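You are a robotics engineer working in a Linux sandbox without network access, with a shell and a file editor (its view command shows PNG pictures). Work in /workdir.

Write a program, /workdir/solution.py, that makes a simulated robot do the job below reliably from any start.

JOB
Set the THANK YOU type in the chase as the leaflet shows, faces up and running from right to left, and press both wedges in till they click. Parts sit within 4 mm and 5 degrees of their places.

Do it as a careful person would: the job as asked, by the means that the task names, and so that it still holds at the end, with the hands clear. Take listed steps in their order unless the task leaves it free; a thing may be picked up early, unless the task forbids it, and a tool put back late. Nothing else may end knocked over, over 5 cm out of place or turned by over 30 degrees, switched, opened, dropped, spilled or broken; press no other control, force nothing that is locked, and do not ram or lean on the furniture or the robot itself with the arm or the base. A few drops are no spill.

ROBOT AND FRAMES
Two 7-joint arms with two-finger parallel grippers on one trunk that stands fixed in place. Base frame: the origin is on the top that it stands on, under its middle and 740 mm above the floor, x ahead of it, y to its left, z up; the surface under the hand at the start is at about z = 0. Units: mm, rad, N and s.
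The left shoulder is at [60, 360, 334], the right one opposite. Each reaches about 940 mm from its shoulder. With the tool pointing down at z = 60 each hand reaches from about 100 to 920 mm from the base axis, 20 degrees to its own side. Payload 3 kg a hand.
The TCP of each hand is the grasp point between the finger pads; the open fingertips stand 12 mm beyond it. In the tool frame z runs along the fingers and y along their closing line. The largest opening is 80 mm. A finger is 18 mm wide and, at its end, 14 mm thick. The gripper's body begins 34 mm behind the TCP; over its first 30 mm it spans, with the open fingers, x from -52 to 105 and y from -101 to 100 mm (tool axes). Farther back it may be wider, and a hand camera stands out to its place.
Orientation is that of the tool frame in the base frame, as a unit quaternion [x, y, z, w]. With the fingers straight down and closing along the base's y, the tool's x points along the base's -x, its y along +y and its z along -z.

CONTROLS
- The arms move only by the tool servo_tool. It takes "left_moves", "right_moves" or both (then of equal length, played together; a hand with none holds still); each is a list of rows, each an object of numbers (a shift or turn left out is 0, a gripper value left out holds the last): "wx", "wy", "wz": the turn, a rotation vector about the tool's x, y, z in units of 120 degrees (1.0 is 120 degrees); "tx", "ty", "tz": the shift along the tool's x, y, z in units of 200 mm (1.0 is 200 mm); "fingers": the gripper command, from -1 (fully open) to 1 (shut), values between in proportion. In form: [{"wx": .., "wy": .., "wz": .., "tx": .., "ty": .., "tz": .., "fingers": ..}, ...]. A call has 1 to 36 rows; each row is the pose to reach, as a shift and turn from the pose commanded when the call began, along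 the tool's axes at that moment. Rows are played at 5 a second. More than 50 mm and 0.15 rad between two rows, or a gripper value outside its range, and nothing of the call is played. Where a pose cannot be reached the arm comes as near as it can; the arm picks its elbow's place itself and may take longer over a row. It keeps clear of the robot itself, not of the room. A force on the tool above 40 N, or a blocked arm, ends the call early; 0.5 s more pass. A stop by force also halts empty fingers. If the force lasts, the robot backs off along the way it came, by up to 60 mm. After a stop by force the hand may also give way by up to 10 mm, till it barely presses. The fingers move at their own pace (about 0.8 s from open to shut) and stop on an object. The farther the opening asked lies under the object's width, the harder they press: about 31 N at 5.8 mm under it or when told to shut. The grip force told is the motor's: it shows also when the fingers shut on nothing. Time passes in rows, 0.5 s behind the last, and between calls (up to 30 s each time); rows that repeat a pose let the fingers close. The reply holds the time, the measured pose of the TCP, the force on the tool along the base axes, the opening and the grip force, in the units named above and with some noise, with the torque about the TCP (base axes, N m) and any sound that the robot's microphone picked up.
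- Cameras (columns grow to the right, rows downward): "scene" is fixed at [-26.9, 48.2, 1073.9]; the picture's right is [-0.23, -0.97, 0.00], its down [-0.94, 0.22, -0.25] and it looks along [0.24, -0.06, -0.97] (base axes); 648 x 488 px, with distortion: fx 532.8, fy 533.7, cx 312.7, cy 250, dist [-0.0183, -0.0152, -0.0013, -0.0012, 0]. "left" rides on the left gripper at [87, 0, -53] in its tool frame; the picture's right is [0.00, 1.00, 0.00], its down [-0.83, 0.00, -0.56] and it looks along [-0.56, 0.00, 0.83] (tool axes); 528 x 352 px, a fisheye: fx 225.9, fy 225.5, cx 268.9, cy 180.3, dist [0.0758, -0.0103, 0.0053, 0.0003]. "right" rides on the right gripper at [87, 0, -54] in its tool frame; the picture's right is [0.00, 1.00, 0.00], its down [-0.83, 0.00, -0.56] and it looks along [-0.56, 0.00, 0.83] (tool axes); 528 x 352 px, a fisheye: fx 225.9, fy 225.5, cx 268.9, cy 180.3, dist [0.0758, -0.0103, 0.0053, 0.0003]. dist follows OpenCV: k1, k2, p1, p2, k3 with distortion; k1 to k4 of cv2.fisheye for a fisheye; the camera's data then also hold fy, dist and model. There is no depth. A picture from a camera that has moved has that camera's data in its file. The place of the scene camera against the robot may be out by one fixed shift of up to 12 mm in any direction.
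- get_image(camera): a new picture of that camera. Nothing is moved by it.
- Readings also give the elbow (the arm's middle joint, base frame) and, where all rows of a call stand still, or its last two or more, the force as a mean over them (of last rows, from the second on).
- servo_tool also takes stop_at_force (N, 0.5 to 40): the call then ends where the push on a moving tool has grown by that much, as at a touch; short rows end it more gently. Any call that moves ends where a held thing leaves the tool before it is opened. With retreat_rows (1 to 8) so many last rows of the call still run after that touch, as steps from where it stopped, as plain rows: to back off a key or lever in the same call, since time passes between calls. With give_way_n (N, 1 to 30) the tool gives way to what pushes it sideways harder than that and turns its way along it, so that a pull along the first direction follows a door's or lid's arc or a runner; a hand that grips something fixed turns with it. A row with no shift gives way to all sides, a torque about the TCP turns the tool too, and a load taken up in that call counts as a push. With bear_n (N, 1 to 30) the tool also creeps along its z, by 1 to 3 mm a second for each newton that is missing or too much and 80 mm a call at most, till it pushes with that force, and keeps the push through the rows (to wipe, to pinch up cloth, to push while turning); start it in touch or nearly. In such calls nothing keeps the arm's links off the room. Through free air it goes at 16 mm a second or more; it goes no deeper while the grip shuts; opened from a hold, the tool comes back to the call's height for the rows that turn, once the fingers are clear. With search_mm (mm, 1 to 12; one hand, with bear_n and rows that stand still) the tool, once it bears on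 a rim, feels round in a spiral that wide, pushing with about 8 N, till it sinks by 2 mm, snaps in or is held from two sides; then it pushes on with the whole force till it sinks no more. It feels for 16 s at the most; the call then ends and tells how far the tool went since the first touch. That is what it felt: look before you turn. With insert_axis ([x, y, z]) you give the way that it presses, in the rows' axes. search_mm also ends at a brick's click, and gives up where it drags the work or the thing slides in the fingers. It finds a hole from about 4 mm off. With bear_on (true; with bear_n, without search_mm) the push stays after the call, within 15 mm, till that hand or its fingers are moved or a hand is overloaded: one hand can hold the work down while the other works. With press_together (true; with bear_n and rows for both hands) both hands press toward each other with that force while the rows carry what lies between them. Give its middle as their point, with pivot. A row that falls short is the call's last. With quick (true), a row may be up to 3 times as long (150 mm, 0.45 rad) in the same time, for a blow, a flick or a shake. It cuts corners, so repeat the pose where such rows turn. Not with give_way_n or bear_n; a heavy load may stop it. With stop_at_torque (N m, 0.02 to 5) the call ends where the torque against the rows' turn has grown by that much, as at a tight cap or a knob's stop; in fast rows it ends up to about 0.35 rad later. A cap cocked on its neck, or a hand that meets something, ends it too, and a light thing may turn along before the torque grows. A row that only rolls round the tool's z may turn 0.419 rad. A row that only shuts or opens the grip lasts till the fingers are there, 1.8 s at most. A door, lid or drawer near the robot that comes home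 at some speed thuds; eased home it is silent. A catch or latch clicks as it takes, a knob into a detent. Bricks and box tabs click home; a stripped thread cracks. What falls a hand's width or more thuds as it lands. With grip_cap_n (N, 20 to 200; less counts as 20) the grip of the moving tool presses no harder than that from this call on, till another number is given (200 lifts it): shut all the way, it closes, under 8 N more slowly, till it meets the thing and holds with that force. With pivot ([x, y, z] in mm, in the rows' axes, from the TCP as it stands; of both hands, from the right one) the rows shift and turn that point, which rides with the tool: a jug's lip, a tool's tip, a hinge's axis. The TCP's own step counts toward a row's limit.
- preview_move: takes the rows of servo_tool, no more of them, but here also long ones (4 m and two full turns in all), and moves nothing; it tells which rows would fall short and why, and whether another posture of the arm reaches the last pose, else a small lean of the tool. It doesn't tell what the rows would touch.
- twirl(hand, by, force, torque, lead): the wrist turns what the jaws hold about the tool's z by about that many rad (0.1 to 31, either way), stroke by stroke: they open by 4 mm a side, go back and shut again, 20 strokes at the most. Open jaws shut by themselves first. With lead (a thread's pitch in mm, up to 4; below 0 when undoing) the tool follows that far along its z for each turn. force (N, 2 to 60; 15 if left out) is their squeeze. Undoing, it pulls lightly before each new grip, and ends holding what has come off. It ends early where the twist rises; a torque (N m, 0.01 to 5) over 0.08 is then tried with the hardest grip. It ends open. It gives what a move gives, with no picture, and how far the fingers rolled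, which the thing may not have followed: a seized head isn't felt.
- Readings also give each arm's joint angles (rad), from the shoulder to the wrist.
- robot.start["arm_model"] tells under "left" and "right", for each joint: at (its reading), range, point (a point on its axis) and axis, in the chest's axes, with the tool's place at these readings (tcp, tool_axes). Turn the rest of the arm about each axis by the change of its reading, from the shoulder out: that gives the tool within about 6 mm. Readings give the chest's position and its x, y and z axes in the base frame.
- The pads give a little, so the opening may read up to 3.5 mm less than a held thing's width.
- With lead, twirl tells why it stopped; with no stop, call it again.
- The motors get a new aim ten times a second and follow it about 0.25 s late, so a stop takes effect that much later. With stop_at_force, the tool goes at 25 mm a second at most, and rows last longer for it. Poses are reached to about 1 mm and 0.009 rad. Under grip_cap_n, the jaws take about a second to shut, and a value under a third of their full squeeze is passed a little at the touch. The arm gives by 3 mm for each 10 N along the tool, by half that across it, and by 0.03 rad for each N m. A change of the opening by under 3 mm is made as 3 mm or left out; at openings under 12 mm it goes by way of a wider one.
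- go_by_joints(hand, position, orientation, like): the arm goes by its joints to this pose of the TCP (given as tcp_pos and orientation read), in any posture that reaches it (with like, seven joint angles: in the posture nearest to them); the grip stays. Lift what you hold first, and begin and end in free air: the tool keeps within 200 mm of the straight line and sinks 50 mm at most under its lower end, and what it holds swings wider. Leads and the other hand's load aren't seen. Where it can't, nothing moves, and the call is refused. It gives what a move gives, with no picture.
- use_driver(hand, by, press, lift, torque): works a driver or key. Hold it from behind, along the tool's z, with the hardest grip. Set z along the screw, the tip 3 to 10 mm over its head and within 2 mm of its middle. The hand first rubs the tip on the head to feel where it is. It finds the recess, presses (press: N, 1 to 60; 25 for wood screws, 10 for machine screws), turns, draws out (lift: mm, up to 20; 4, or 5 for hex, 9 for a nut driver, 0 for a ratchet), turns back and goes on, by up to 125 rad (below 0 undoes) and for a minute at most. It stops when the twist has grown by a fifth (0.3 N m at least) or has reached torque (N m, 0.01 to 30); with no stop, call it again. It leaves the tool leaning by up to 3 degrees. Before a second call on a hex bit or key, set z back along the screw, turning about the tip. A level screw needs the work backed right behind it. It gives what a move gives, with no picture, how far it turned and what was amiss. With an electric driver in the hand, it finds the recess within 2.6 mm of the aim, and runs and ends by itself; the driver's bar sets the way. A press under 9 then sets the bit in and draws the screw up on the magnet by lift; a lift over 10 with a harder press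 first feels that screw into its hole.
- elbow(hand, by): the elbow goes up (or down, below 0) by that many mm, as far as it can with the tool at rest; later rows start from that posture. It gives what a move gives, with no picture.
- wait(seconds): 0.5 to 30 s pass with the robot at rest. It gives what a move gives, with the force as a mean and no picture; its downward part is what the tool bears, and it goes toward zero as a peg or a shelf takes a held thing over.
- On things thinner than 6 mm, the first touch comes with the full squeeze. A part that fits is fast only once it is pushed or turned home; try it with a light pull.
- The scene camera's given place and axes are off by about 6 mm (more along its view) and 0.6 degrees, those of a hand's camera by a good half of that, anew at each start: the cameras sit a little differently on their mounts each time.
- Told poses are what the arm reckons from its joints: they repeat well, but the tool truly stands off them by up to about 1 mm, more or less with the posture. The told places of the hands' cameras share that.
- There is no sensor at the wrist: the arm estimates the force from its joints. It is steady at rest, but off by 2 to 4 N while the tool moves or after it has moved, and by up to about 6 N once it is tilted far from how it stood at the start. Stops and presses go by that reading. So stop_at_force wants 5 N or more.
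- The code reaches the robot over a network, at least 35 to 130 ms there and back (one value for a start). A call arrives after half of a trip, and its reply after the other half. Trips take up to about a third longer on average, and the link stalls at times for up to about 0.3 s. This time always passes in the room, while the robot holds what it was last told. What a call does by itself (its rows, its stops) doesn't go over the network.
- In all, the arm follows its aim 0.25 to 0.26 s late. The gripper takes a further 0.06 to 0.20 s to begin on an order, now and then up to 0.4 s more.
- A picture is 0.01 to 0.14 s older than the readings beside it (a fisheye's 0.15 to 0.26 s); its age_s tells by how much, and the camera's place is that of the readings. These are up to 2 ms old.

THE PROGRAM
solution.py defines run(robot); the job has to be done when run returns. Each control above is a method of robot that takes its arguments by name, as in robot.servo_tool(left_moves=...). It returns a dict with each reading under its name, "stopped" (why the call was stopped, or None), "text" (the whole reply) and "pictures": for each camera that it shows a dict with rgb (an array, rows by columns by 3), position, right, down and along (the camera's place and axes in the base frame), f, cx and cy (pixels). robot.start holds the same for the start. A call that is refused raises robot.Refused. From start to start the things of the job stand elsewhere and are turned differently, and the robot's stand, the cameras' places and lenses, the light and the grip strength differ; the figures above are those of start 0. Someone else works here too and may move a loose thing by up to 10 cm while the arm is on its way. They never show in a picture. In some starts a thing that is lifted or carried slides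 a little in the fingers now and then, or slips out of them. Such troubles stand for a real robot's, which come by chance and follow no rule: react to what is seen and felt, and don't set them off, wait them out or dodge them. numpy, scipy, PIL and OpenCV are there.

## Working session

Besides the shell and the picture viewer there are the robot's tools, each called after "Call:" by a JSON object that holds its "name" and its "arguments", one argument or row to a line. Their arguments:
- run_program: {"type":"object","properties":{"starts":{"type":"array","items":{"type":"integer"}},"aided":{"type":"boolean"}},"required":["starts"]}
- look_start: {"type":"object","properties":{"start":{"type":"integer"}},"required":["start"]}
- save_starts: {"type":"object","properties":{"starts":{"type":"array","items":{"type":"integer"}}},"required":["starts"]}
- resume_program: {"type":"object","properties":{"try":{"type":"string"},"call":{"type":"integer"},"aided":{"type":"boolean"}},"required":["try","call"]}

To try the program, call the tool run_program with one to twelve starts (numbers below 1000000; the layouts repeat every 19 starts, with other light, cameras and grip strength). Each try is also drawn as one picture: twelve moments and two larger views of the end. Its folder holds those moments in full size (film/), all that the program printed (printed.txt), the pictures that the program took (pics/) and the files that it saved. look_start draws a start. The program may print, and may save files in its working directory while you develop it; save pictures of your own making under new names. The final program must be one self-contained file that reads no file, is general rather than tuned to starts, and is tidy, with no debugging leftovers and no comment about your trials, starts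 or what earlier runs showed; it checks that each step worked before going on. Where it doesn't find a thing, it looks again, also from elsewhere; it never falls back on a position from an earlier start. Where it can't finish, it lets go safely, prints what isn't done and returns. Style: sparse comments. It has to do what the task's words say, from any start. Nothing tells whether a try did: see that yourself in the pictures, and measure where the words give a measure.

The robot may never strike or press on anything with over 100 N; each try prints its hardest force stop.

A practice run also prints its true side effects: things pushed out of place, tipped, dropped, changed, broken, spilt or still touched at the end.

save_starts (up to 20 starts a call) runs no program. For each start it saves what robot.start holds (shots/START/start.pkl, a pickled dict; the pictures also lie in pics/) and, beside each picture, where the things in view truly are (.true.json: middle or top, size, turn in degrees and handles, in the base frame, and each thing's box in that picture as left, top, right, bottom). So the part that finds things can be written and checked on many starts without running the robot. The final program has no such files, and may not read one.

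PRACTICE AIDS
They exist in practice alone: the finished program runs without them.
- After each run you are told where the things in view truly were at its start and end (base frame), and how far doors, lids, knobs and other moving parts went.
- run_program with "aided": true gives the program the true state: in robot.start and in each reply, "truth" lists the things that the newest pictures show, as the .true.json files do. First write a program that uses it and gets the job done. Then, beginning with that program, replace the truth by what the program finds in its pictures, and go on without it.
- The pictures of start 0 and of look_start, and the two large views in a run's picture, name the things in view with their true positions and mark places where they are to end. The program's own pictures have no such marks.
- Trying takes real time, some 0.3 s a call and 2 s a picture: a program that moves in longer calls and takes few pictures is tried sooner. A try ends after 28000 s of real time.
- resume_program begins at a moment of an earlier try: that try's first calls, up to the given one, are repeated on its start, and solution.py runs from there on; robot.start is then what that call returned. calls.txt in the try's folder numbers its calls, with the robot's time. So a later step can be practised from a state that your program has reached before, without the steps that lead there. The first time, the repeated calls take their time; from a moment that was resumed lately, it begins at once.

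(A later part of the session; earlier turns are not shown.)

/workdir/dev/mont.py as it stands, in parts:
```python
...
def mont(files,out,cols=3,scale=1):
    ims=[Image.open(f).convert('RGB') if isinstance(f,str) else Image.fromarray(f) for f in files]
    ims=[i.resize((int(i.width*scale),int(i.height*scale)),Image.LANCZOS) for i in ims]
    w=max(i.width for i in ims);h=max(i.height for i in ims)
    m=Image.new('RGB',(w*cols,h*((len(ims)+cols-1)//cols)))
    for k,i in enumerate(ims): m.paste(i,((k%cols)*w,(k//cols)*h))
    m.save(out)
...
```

Call:
{"name": "run_program", "arguments": {
  "starts": [2,6,8,11,12,15,17],
  "aided": true
}}

```text
start 2: the program ran to its end; ended at 182 s after 129 calls; force stops 0; side effects: none; picture: runs/013_start2/film.png
truly, at the start (base frame, mm): letter t block middle [350.0, 244.0, 20.0], turned -90.0 degrees; letter h block middle [274.0, 112.0, 20.0], turned -90.0 degrees; letter a block middle [418.0, 361.0, 16.0], turned 58.0 degrees; letter n block middle [434.0, 187.0, 20.0], turned 76.0 degrees; letter k block middle [190.0, 172.0, 12.0], turned 79.0 degrees; spacer bar middle [422.0, -315.0, 16.0], turned -100.0 degrees; heart ornament middle [485.0, 292.0, 16.0], turned 171.0 degrees; letter y block middle [428.0, 275.0, 20.0], turned -17.0 degrees; letter o block middle [417.0, 102.0, 20.0], turned -107.0 degrees; letter u block middle [184.0, 267.0, 12.0], turned -5.0 degrees; flower ornament middle [274.0, 178.0, 20.0], turned -90.0 degrees; spacer bar middle [345.0, -383.0, 16.0], turned -111.0 degrees; locking wedge middle [299.0, -230.0, 16.0], turned 154.0 degrees; locking wedge middle [239.0, -295.0, 12.0], turned 77.0 degrees; type leaflet middle [613.0, -150.0, 133.0], turned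 -90.0 degrees; type chase middle [340.0, -70.0, 10.0], turned -90.0 degrees
truly, at the end (base frame, mm): letter t block middle [344.0, 163.0, 20.0], turned -89.0 degrees; letter h block middle [274.0, 112.0, 20.0], turned -90.0 degrees; letter a block middle [418.0, 361.0, 16.0], turned 58.0 degrees; letter n block middle [434.0, 187.0, 20.0], turned 76.0 degrees; letter k block middle [190.0, 172.0, 12.0], turned 79.0 degrees; spacer bar middle [422.0, -315.0, 16.0], turned -100.0 degrees; heart ornament middle [485.0, 292.0, 16.0], turned 171.0 degrees; letter y block middle [428.0, 275.0, 20.0], turned -17.0 degrees; letter o block middle [417.0, 102.0, 20.0], turned -107.0 degrees; letter u block middle [184.0, 267.0, 12.0], turned -5.0 degrees; flower ornament middle [274.0, 178.0, 20.0], turned -90.0 degrees; spacer bar middle [345.0, -383.0, 16.0], turned -111.0 degrees; locking wedge middle [299.0, -230.0, 16.0], turned 154.0 degrees; locking wedge middle [239.0, -295.0, 12.0], turned 77.0 degrees
time 181.7 141.0

start 6: the program ran to its end; ended at 194 s after 130 calls; force stops 0; side effects: none; picture: runs/013_start6/film.png
truly, at the start (base frame, mm): letter t block middle [356.0, 236.0, 20.0], turned -92.0 degrees; letter h block middle [276.0, 107.0, 20.0], turned -92.0 degrees; letter a block middle [462.0, 295.0, 20.0], turned -178.0 degrees; letter n block middle [430.0, 168.0, 20.0], turned -92.0 degrees; letter k block middle [196.0, 305.0, 12.0], turned 16.0 degrees; spacer bar middle [417.0, -194.0, 9.0], turned 177.0 degrees; heart ornament middle [354.0, 170.0, 20.0], turned -92.0 degrees; letter y block middle [470.0, 255.0, 20.0], turned 94.0 degrees; letter o block middle [422.0, 109.0, 20.0], turned 46.0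 degrees; letter u block middle [280.0, 239.0, 20.0], turned -92.0 degrees; flower ornament middle [186.0, 195.0, 12.0], turned 167.0 degrees; spacer bar middle [351.0, -331.0, 16.0], turned 100.0 degrees; locking wedge middle [241.0, -232.0, 12.0], turned -5.0 degrees; locking wedge middle [262.0, -335.0, 16.0], turned 18.0 degrees; type leaflet middle [613.0, -151.0, 133.0], turned -91.0 degrees; type chase middle [340.0, -70.0, 10.0], turned -90.0 degrees
truly, at the end (base frame, mm): letter t block middle [356.0, 236.0, 20.0], turned -92.0 degrees; letter h block middle [276.0, 107.0, 20.0], turned -92.0 degrees; letter a block middle [462.0, 295.0, 20.0], turned -178.0 degrees; letter n block middle [430.0, 168.0, 20.0], turned -92.0 degrees; letter k block middle [196.0, 305.0, 12.0], turned 16.0 degrees; spacer bar middle [417.0, -194.0, 9.0], turned 177.0 degrees; heart ornament middle [354.0, 170.0, 20.0], turned -92.0 degrees; letter y block middle [470.0, 255.0, 20.0], turned 94.0 degrees; letter o block middle [422.0, 109.0, 20.0], turned 46.0 degrees; letter u block middle [280.0, 239.0, 20.0], turned -92.0 degrees; flower ornament middle [186.0, 195.0, 12.0], turned 167.0 degrees; spacer bar middle [351.0, -331.0, 16.0], turned 100.0 degrees; locking wedge middle [241.0, -232.0, 12.0], turned -5.0 degrees; locking wedge middle [262.0, -335.0, 16.0], turned 18.0 degrees
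time 194.4 157.9

start 8: the program ran to its end; ended at 189 s after 131 calls; force stops 0; side effects: none; picture: runs/013_start8/film.png
truly, at the start (base frame, mm): letter t block middle [405.0, 149.0, 20.0], turned -174.0 degrees; letter h block middle [274.0, 12.0, 20.0], turned -90.0 degrees; letter a block middle [486.0, 114.0, 16.0], turned -142.0 degrees; letter n block middle [450.0, 49.0, 20.0], turned -109.0 degrees; letter k block middle [186.0, 231.0, 12.0], turned 169.0 degrees; spacer bar middle [255.0, -530.0, 14.0], turned 10.0 degrees; heart ornament middle [350.0, 78.0, 20.0], turned -90.0 degrees; letter y block middle [464.0, 253.0, 18.0], turned 125.0 degrees; letter o block middle [465.0, -36.0, 17.0], turned -26.0 degrees; letter u block middle [181.0, 99.0, 12.0], turned 35.0 degrees; flower ornament middle [274.0, 78.0, 20.0], turned -90.0 degrees; spacer bar middle [382.0, -400.0, 16.0], turned -127.0 degrees; locking wedge middle [292.0, -330.0, 16.0], turned 47.0 degrees; locking wedge middle [295.0, -465.0, 25.0], turned -90.0 degrees; type leaflet middle [602.0, -184.0, 133.0], turned -91.0 degrees; furniture board middle [350.0, -420.0, 4.0], turned -90.0 degrees
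truly, at the end (base frame, mm): letter t block middle [405.0, 149.0, 20.0], turned -174.0 degrees; letter h block middle [274.0, 12.0, 20.0], turned -90.0 degrees; letter a block middle [486.0, 114.0, 16.0], turned -142.0 degrees; letter n block middle [450.0, 49.0, 20.0], turned -109.0 degrees; letter k block middle [186.0, 231.0, 12.0], turned 169.0 degrees; spacer bar middle [255.0, -530.0, 14.0], turned 10.0 degrees; heart ornament middle [350.0, 78.0, 20.0], turned -90.0 degrees; letter y block middle [464.0, 253.0, 18.0], turned 125.0 degrees; letter o block middle [465.0, -36.0, 17.0], turned -26.0 degrees; letter u block middle [181.0, 99.0, 12.0], turned 35.0 degrees; flower ornament middle [274.0, 78.0, 20.0], turned -90.0 degrees; spacer bar middle [382.0, -400.0, 16.0], turned -127.0 degrees; locking wedge middle [292.0, -330.0, 16.0], turned 47.0 degrees; locking wedge middle [295.0, -465.0, 25.0], turned -90.0 degrees; furniture board middle [350.0, -420.0, 4.0], turned -90.0 degrees
time 182.7 189.4

start 11: the program ran to its end; ended at 207 s after 132 calls; force stops 0; side effects: none; picture: runs/013_start11/film.png
truly, at the start (base frame, mm): letter t block middle [484.0, 373.0, 16.0], turned -177.0 degrees; letter h block middle [390.0, 166.0, 18.0], turned -67.0 degrees; letter a block middle [426.0, 410.0, 20.0], turned -90.0 degrees; letter n block middle [475.0, 304.0, 19.0], turned -72.0 degrees; letter k block middle [184.0, 378.0, 12.0], turned 19.0 degrees; spacer bar middle [453.0, -285.0, 13.0], turned -83.0 degrees; heart ornament middle [350.0, 278.0, 20.0], turned -90.0 degrees; letter y block middle [359.0, 465.0, 15.0], turned 109.0 degrees; letter o block middle [458.0, 208.0, 20.0], turned 95.0 degrees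; letter u block middle [180.0, 284.0, 12.0], turned -104.0 degrees; flower ornament middle [182.0, 465.0, 12.0], turned 62.0 degrees; spacer bar middle [365.0, -295.0, 16.0], turned -86.0 degrees; locking wedge middle [246.0, -111.0, 13.0], turned 156.0 degrees; locking wedge middle [297.0, -287.0, 16.0], turned -29.0 degrees; type leaflet middle [610.0, 30.0, 133.0], turned -90.0 degrees; type chase middle [340.0, 30.0, 10.0], turned -90.0 degrees
truly, at the end (base frame, mm): letter t block middle [484.0, 373.0, 16.0], turned -177.0 degrees; letter h block middle [390.0, 166.0, 18.0], turned -67.0 degrees; letter a block middle [426.0, 410.0, 20.0], turned -90.0 degrees; letter n block middle [475.0, 304.0, 19.0], turned -72.0 degrees; letter k block middle [184.0, 378.0, 12.0], turned 19.0 degrees; spacer bar middle [453.0, -285.0, 13.0], turned -83.0 degrees; heart ornament middle [350.0, 278.0, 20.0], turned -90.0 degrees; letter y block middle [359.0, 465.0, 15.0], turned 109.0 degrees; letter o block middle [458.0, 208.0, 20.0], turned 95.0 degrees; letter u block middle [167.0, 230.0, 12.0], turned -108.0 degrees; spacer bar middle [365.0, -295.0, 16.0], turned -86.0 degrees; locking wedge middle [246.0, -111.0, 13.0], turned 156.0 degrees; locking wedge middle [297.0, -287.0, 16.0], turned -29.0 degrees
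time 206.8 166.9

start 12: the program ran to its end; ended at 216 s after 136 calls; force stops 0; side effects: none; picture: runs/013_start12/film.png
truly, at the start (base frame, mm): letter t block middle [483.0, 54.0, 16.0], turned 179.0 degrees; letter h block middle [440.0, -4.0, 20.0], turned -145.0 degrees; letter a block middle [485.0, 227.0, 16.0], turned 144.0 degrees; letter n block middle [426.0, 78.0, 20.0], turned -90.0 degrees; letter k block middle [172.0, 187.0, 12.0], turned 66.0 degrees; spacer bar middle [395.0, -522.0, 15.0], turned -80.0 degrees; heart ornament middle [350.0, 78.0, 20.0], turned -90.0 degrees; letter y block middle [405.0, 204.0, 20.0], turned -7.0 degrees; letter o block middle [350.0, 12.0, 20.0], turned -90.0 degrees; letter u block middle [274.0, 144.0, 20.0], turned -90.0 degrees; flower ornament middle [171.0, 110.0, 12.0], turned -111.0 degrees; spacer bar middle [470.0, -460.0, 9.0], turned 86.0 degrees; locking wedge middle [260.0, -354.0, 16.0], turned 43.0 degrees; locking wedge middle [281.0, -428.0, 16.0], turned 175.0 degrees; type leaflet middle [607.0, -183.0, 133.0], turned -90.0 degrees; furniture board middle [350.0, -414.0, 4.0], turned -90.0 degrees
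truly, at the end (base frame, mm): letter t block middle [483.0, 54.0, 16.0], turned 179.0 degrees; letter h block middle [440.0, -4.0, 20.0], turned -145.0 degrees; letter a block middle [485.0, 227.0, 16.0], turned 144.0 degrees; letter n block middle [426.0, 78.0, 20.0], turned -90.0 degrees; letter k block middle [172.0, 187.0, 12.0], turned 66.0 degrees; spacer bar middle [395.0, -522.0, 15.0], turned -80.0 degrees; heart ornament middle [350.0, 78.0, 20.0], turned -90.0 degrees; letter y block middle [405.0, 204.0, 20.0], turned -7.0 degrees; letter o block middle [350.0, 12.0, 20.0], turned -90.0 degrees; letter u block middle [274.0, 144.0, 20.0], turned -90.0 degrees; flower ornament middle [171.0, 110.0, 12.0], turned -111.0 degrees; spacer bar middle [470.0, -460.0, 9.0], turned 86.0 degrees; locking wedge middle [260.0, -354.0, 16.0], turned 43.0 degrees; locking wedge middle [281.0, -428.0, 16.0], turned 175.0 degrees; furniture board middle [350.0, -414.0, 4.0], turned -90.0 degrees
time 201.2 215.7

start 15: the program ran to its end; ended at 204 s after 135 calls; force stops 0; side effects: none; picture: runs/013_start15/film.png
truly, at the start (base frame, mm): letter t block middle [350.0, 244.0, 20.0], turned -90.0 degrees; letter h block middle [274.0, 112.0, 20.0], turned -90.0 degrees; letter a block middle [457.0, 318.0, 20.0], turned 92.0 degrees; letter n block middle [426.0, 178.0, 20.0], turned -90.0 degrees; letter k block middle [274.0, 310.0, 20.0], turned -90.0 degrees; spacer bar middle [452.0, -380.0, 14.0], turned 119.0 degrees; heart ornament middle [437.0, 256.0, 20.0], turned 110.0 degrees; letter y block middle [486.0, 164.0, 15.0], turned 176.0 degrees; letter o block middle [469.0, 51.0, 13.0], turned -94.0 degrees; letter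 u block middle [197.0, 243.0, 12.0], turned 159.0 degrees; flower ornament middle [274.0, 178.0, 20.0], turned -90.0 degrees; spacer bar middle [408.0, -230.0, 16.0], turned 25.0 degrees; locking wedge middle [244.0, -229.0, 13.0], turned 150.0 degrees; locking wedge middle [258.0, -403.0, 16.0], turned 25.0 degrees; type leaflet middle [618.0, -41.0, 133.0], turned -90.0 degrees; type board middle [350.0, 210.0, 4.0], turned -90.0 degrees
truly, at the end (base frame, mm): letter t block middle [350.0, 244.0, 20.0], turned -90.0 degrees; letter h block middle [274.0, 112.0, 20.0], turned -90.0 degrees; letter a block middle [457.0, 318.0, 20.0], turned 92.0 degrees; letter n block middle [426.0, 178.0, 20.0], turned -90.0 degrees; letter k block middle [274.0, 310.0, 20.0], turned -90.0 degrees; spacer bar middle [452.0, -380.0, 14.0], turned 119.0 degrees; heart ornament middle [437.0, 256.0, 20.0], turned 110.0 degrees; letter y block middle [486.0, 164.0, 15.0], turned 176.0 degrees; letter o block middle [469.0, 51.0, 13.0], turned -94.0 degrees; letter u block middle [197.0, 243.0, 12.0], turned 159.0 degrees; flower ornament middle [274.0, 178.0, 20.0], turned -90.0 degrees; spacer bar middle [408.0, -230.0, 16.0], turned 25.0 degrees; locking wedge middle [244.0, -229.0, 13.0], turned 150.0 degrees; locking wedge middle [258.0, -403.0, 16.0], turned 25.0 degrees
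time 204.4 180.3

start 17: the program ran to its end; ended at 185 s after 127 calls; force stops 0; side effects: none; picture: runs/013_start17/film.png
truly, at the start (base frame, mm): letter t block middle [354.0, 261.0, 20.0], turned -91.0 degrees; letter h block middle [476.0, 122.0, 19.0], turned 22.0 degrees; letter a block middle [455.0, 351.0, 20.0], turned -139.0 degrees; letter n block middle [464.0, 211.0, 20.0], turned -93.0 degrees; letter k block middle [174.0, 275.0, 12.0], turned 119.0 degrees; spacer bar middle [406.0, -289.0, 16.0], turned -99.0 degrees; heart ornament middle [353.0, 195.0, 20.0], turned -91.0 degrees; letter y block middle [449.0, 266.0, 20.0], turned -39.0 degrees; letter o block middle [410.0, 72.0, 16.0], turned 20.0 degrees; letter u block middle [182.0, 183.0, 12.0], turned -116.0 degrees; flower ornament middle [277.0, 196.0, 20.0], turned -91.0 degrees; spacer bar middle [355.0, -320.0, 16.0], turned -90.0 degrees; locking wedge middle [280.0, -227.0, 16.0], turned 68.0 degrees; locking wedge middle [297.0, -278.0, 16.0], turned -152.0 degrees; type leaflet middle [610.0, -70.0, 133.0], turned -90.0 degrees; type board middle [353.0, 227.0, 4.0], turned -91.0 degrees
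truly, at the end (base frame, mm): letter t block middle [354.0, 261.0, 20.0], turned -91.0 degrees; letter h block middle [476.0, 122.0, 19.0], turned 22.0 degrees; letter a block middle [455.0, 351.0, 20.0], turned -139.0 degrees; letter n block middle [464.0, 211.0, 20.0], turned -93.0 degrees; letter k block middle [174.0, 275.0, 12.0], turned 119.0 degrees; spacer bar middle [406.0, -289.0, 16.0], turned -99.0 degrees; heart ornament middle [353.0, 195.0, 20.0], turned -91.0 degrees; letter y block middle [449.0, 266.0, 20.0], turned -39.0 degrees; letter o block middle [410.0, 72.0, 16.0], turned 20.0 degrees; letter u block middle [182.0, 183.0, 12.0], turned -116.0 degrees; flower ornament middle [277.0, 196.0, 20.0], turned -91.0 degrees; spacer bar middle [355.0, -320.0, 16.0], turned -90.0 degrees; locking wedge middle [280.0, -227.0, 16.0], turned 68.0 degrees; locking wedge middle [297.0, -278.0, 16.0], turned -152.0 degrees
time 184.9 146.7
```

```bash
cd /workdir; cat > dev/data.py <<'EOF'
import pickle,glob,cv2,numpy as np
STARTS=[2,6,8,11,12,13,14,15,17,18]
def load(s):
    log=pickle.load(open(sorted(glob.glob(f'runs/01[23]_start{s}/log.pkl'))[-1],'rb'))
    for l in log: l['pic']['rgb']=cv2.imdecode(l['pic']['rgb'],cv2.IMREAD_COLOR)
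    return log
EOF
python3 - <<'EOF'
import sys; sys.path.insert(0,'dev')
from data import *; from mont import mont
ims=[]
for s in (2,6,8,11,12,13,14,15):
    log=load(s)
    ims.append([l for l in log if l['tag']=='survey' and l['side']=='left'][3]['pic']['rgb'])
    ims.append([l for l in log if l['tag']=='survey' and l['side']=='right'][4]['pic']['rgb'])
mont(ims,'pics/a.png',4,0.75)
EOF
```

```text
(no output)
```

View /workdir/pics/a.png

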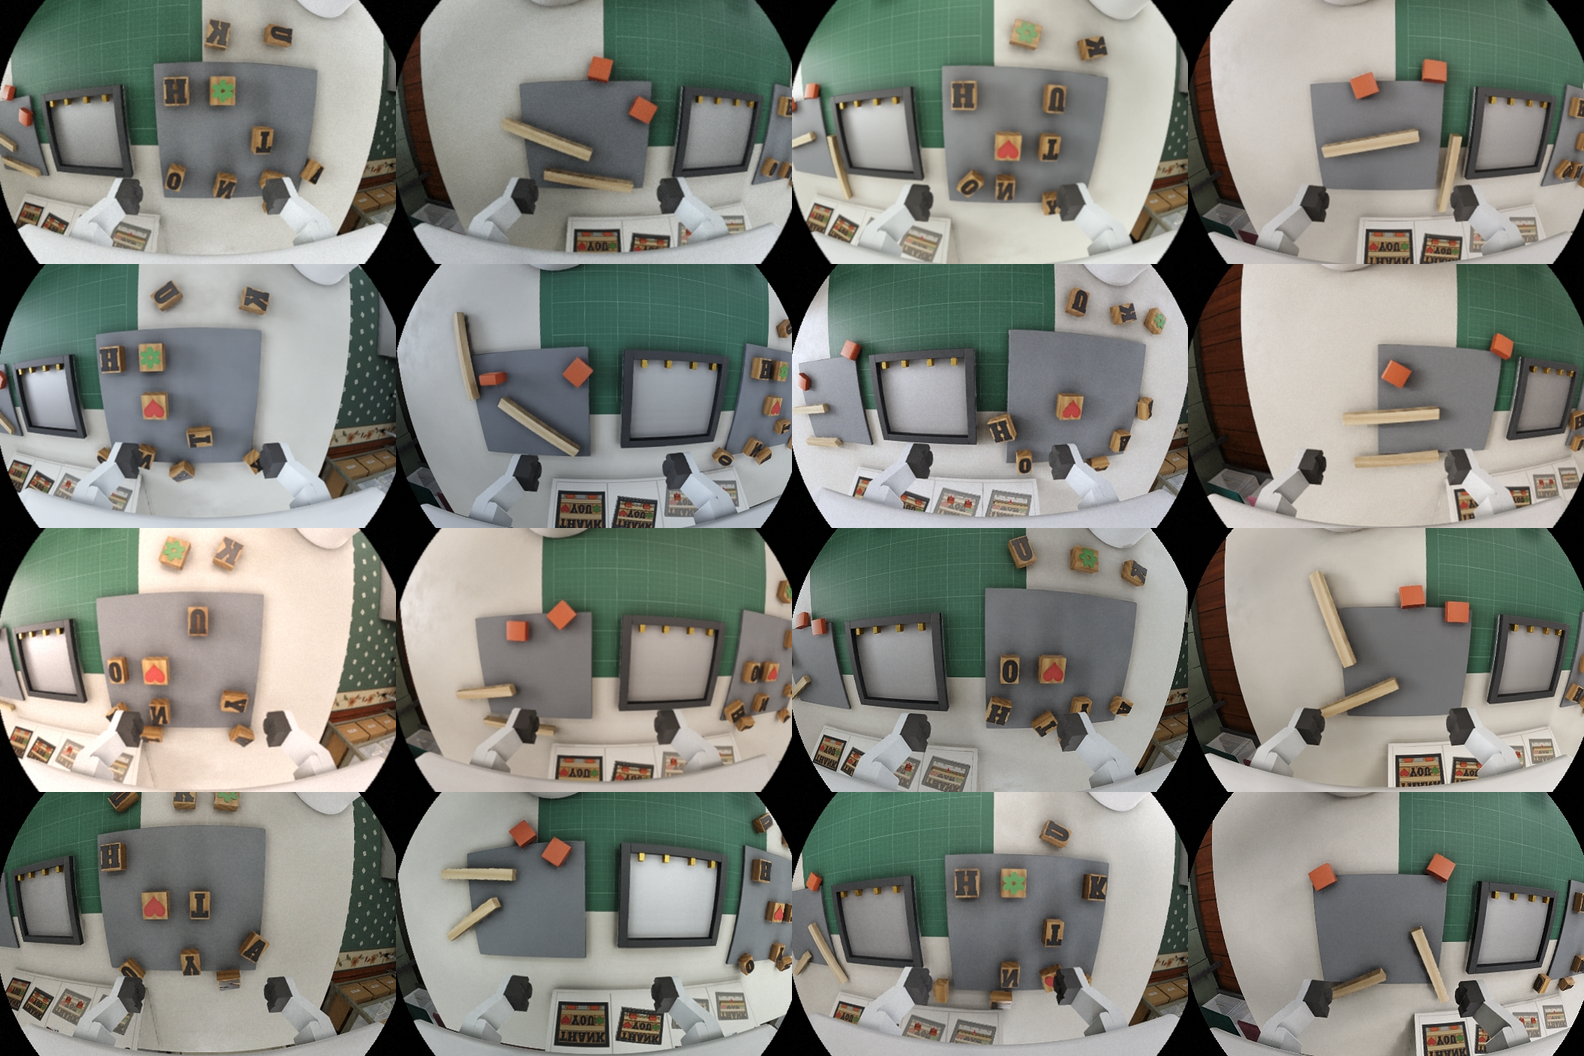

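```bash
cd /workdir; python3 - <<'EOF'
import sys; sys.path.insert(0,'dev')
from data import *; from mont import mont
np.set_printoptions(precision=2,suppress=True,linewidth=200)
def white(rgb):
    a=cv2.GaussianBlur(rgb.astype(np.float32),(0,0),1.5)[::3,::3].reshape(-1,3); a=a[(a.max(1)<248)&(a.min(1)>25)]
    l=np.log(a); c=np.c_[l[:,0]-l[:,1],l[:,1]-l[:,2]]
    k=(np.abs(c).max(1)<0.22); a,c=a[k],c[k]; k=a[:,1]>np.percentile(a[:,1],55)
    return np.median(c[k],0),np.median(a[k,1])
ims=[]
for s in STARTS:
    log=load(s); H=np.zeros((240,240))
    for side in ('left','right'):
        W=np.array([np.r_[w[0],w[1]/255] for w in (white(l['pic']['rgb']) for l in log if l['side']==side)])
        print(s,side,np.median(W,0),W.std(0),end=' ;  ')
    print()
    for l in log:
        if l['tag'] in('first','survey'): continue
        a=cv2.GaussianBlur(l['pic']['rgb'].astype(np.float32),(0,0),1)[40:235,170:370].reshape(-1,3)+6
        w=white(l['pic']['rgb'])[0]; g=np.log(a)
        H+=np.histogram2d(-(g[:,1]-g[:,2]-w[1]),g[:,0]-g[:,1]-w[0],bins=240,range=[[-1.2,0.4],[-0.9,1.5]])[0]
    im=cv2.applyColorMap((np.log1p(H)/np.log(3000)*255).clip(0,255).astype(np.uint8),cv2.COLORMAP_JET)[...,::-1].copy()
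    for x in np.arange(-0.8,1.5,.2): cv2.line(im,(int((x+.9)*100),0),(int((x+.9)*100),5 if abs(x)>.01 else 240),(255,255,255))
    for y in np.arange(-0.2,1.2,.2): cv2.line(im,(0,int((1.2-y)*150)),(5 if abs(y)>.01 else 240,int((1.2-y)*150)),(255,255,255))
    ims.append(im)
mont(ims,'pics/a.png',5,1.3)
EOF
```

```text
2 left [0.   0.04 0.67] [0.   0.01 0.07] ;  2 right [-0.02  0.02  0.74] [0.   0.01 0.06] ;  
6 left [0.   0.05 0.83] [0.   0.01 0.07] ;  6 right [0.03 0.04 0.79] [0.   0.01 0.05] ;  
8 left [-0.02  0.    0.73] [0.   0.01 0.04] ;  8 right [-0.03 -0.02  0.67] [0.   0.01 0.04] ;  
11 left [ 0.   -0.01  0.77] [0.   0.01 0.05] ;  11 right [0.04 0.05 0.74] [0.01 0.01 0.07] ;  
12 left [0.08 0.07 0.84] [0.   0.01 0.05] ;  12 right [0.06 0.07 0.72] [0.   0.01 0.04] ;  
13 left [0.   0.03 0.76] [0.01 0.01 0.06] ;  13 right [0.03 0.05 0.75] [0.   0.01 0.04] ;  
14 left [0.02 0.06 0.69] [0.   0.   0.06] ;  14 right [-0.01  0.04  0.72] [0.   0.01 0.05] ;  
15 left [0.02 0.03 0.72] [0.01 0.01 0.08] ;  15 right [0.02 0.03 0.72] [0.   0.01 0.06] ;  
17 left [0.05 0.06 0.76] [0.01 0.01 0.06] ;  17 right [0.07 0.06 0.72] [0.01 0.02 0.1 ] ;  
18 left [0.07 0.09 0.77] [0.   0.01 0.04] ;  18 right [0.06 0.07 0.69] [0.   0.01 0.04] ;  
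```

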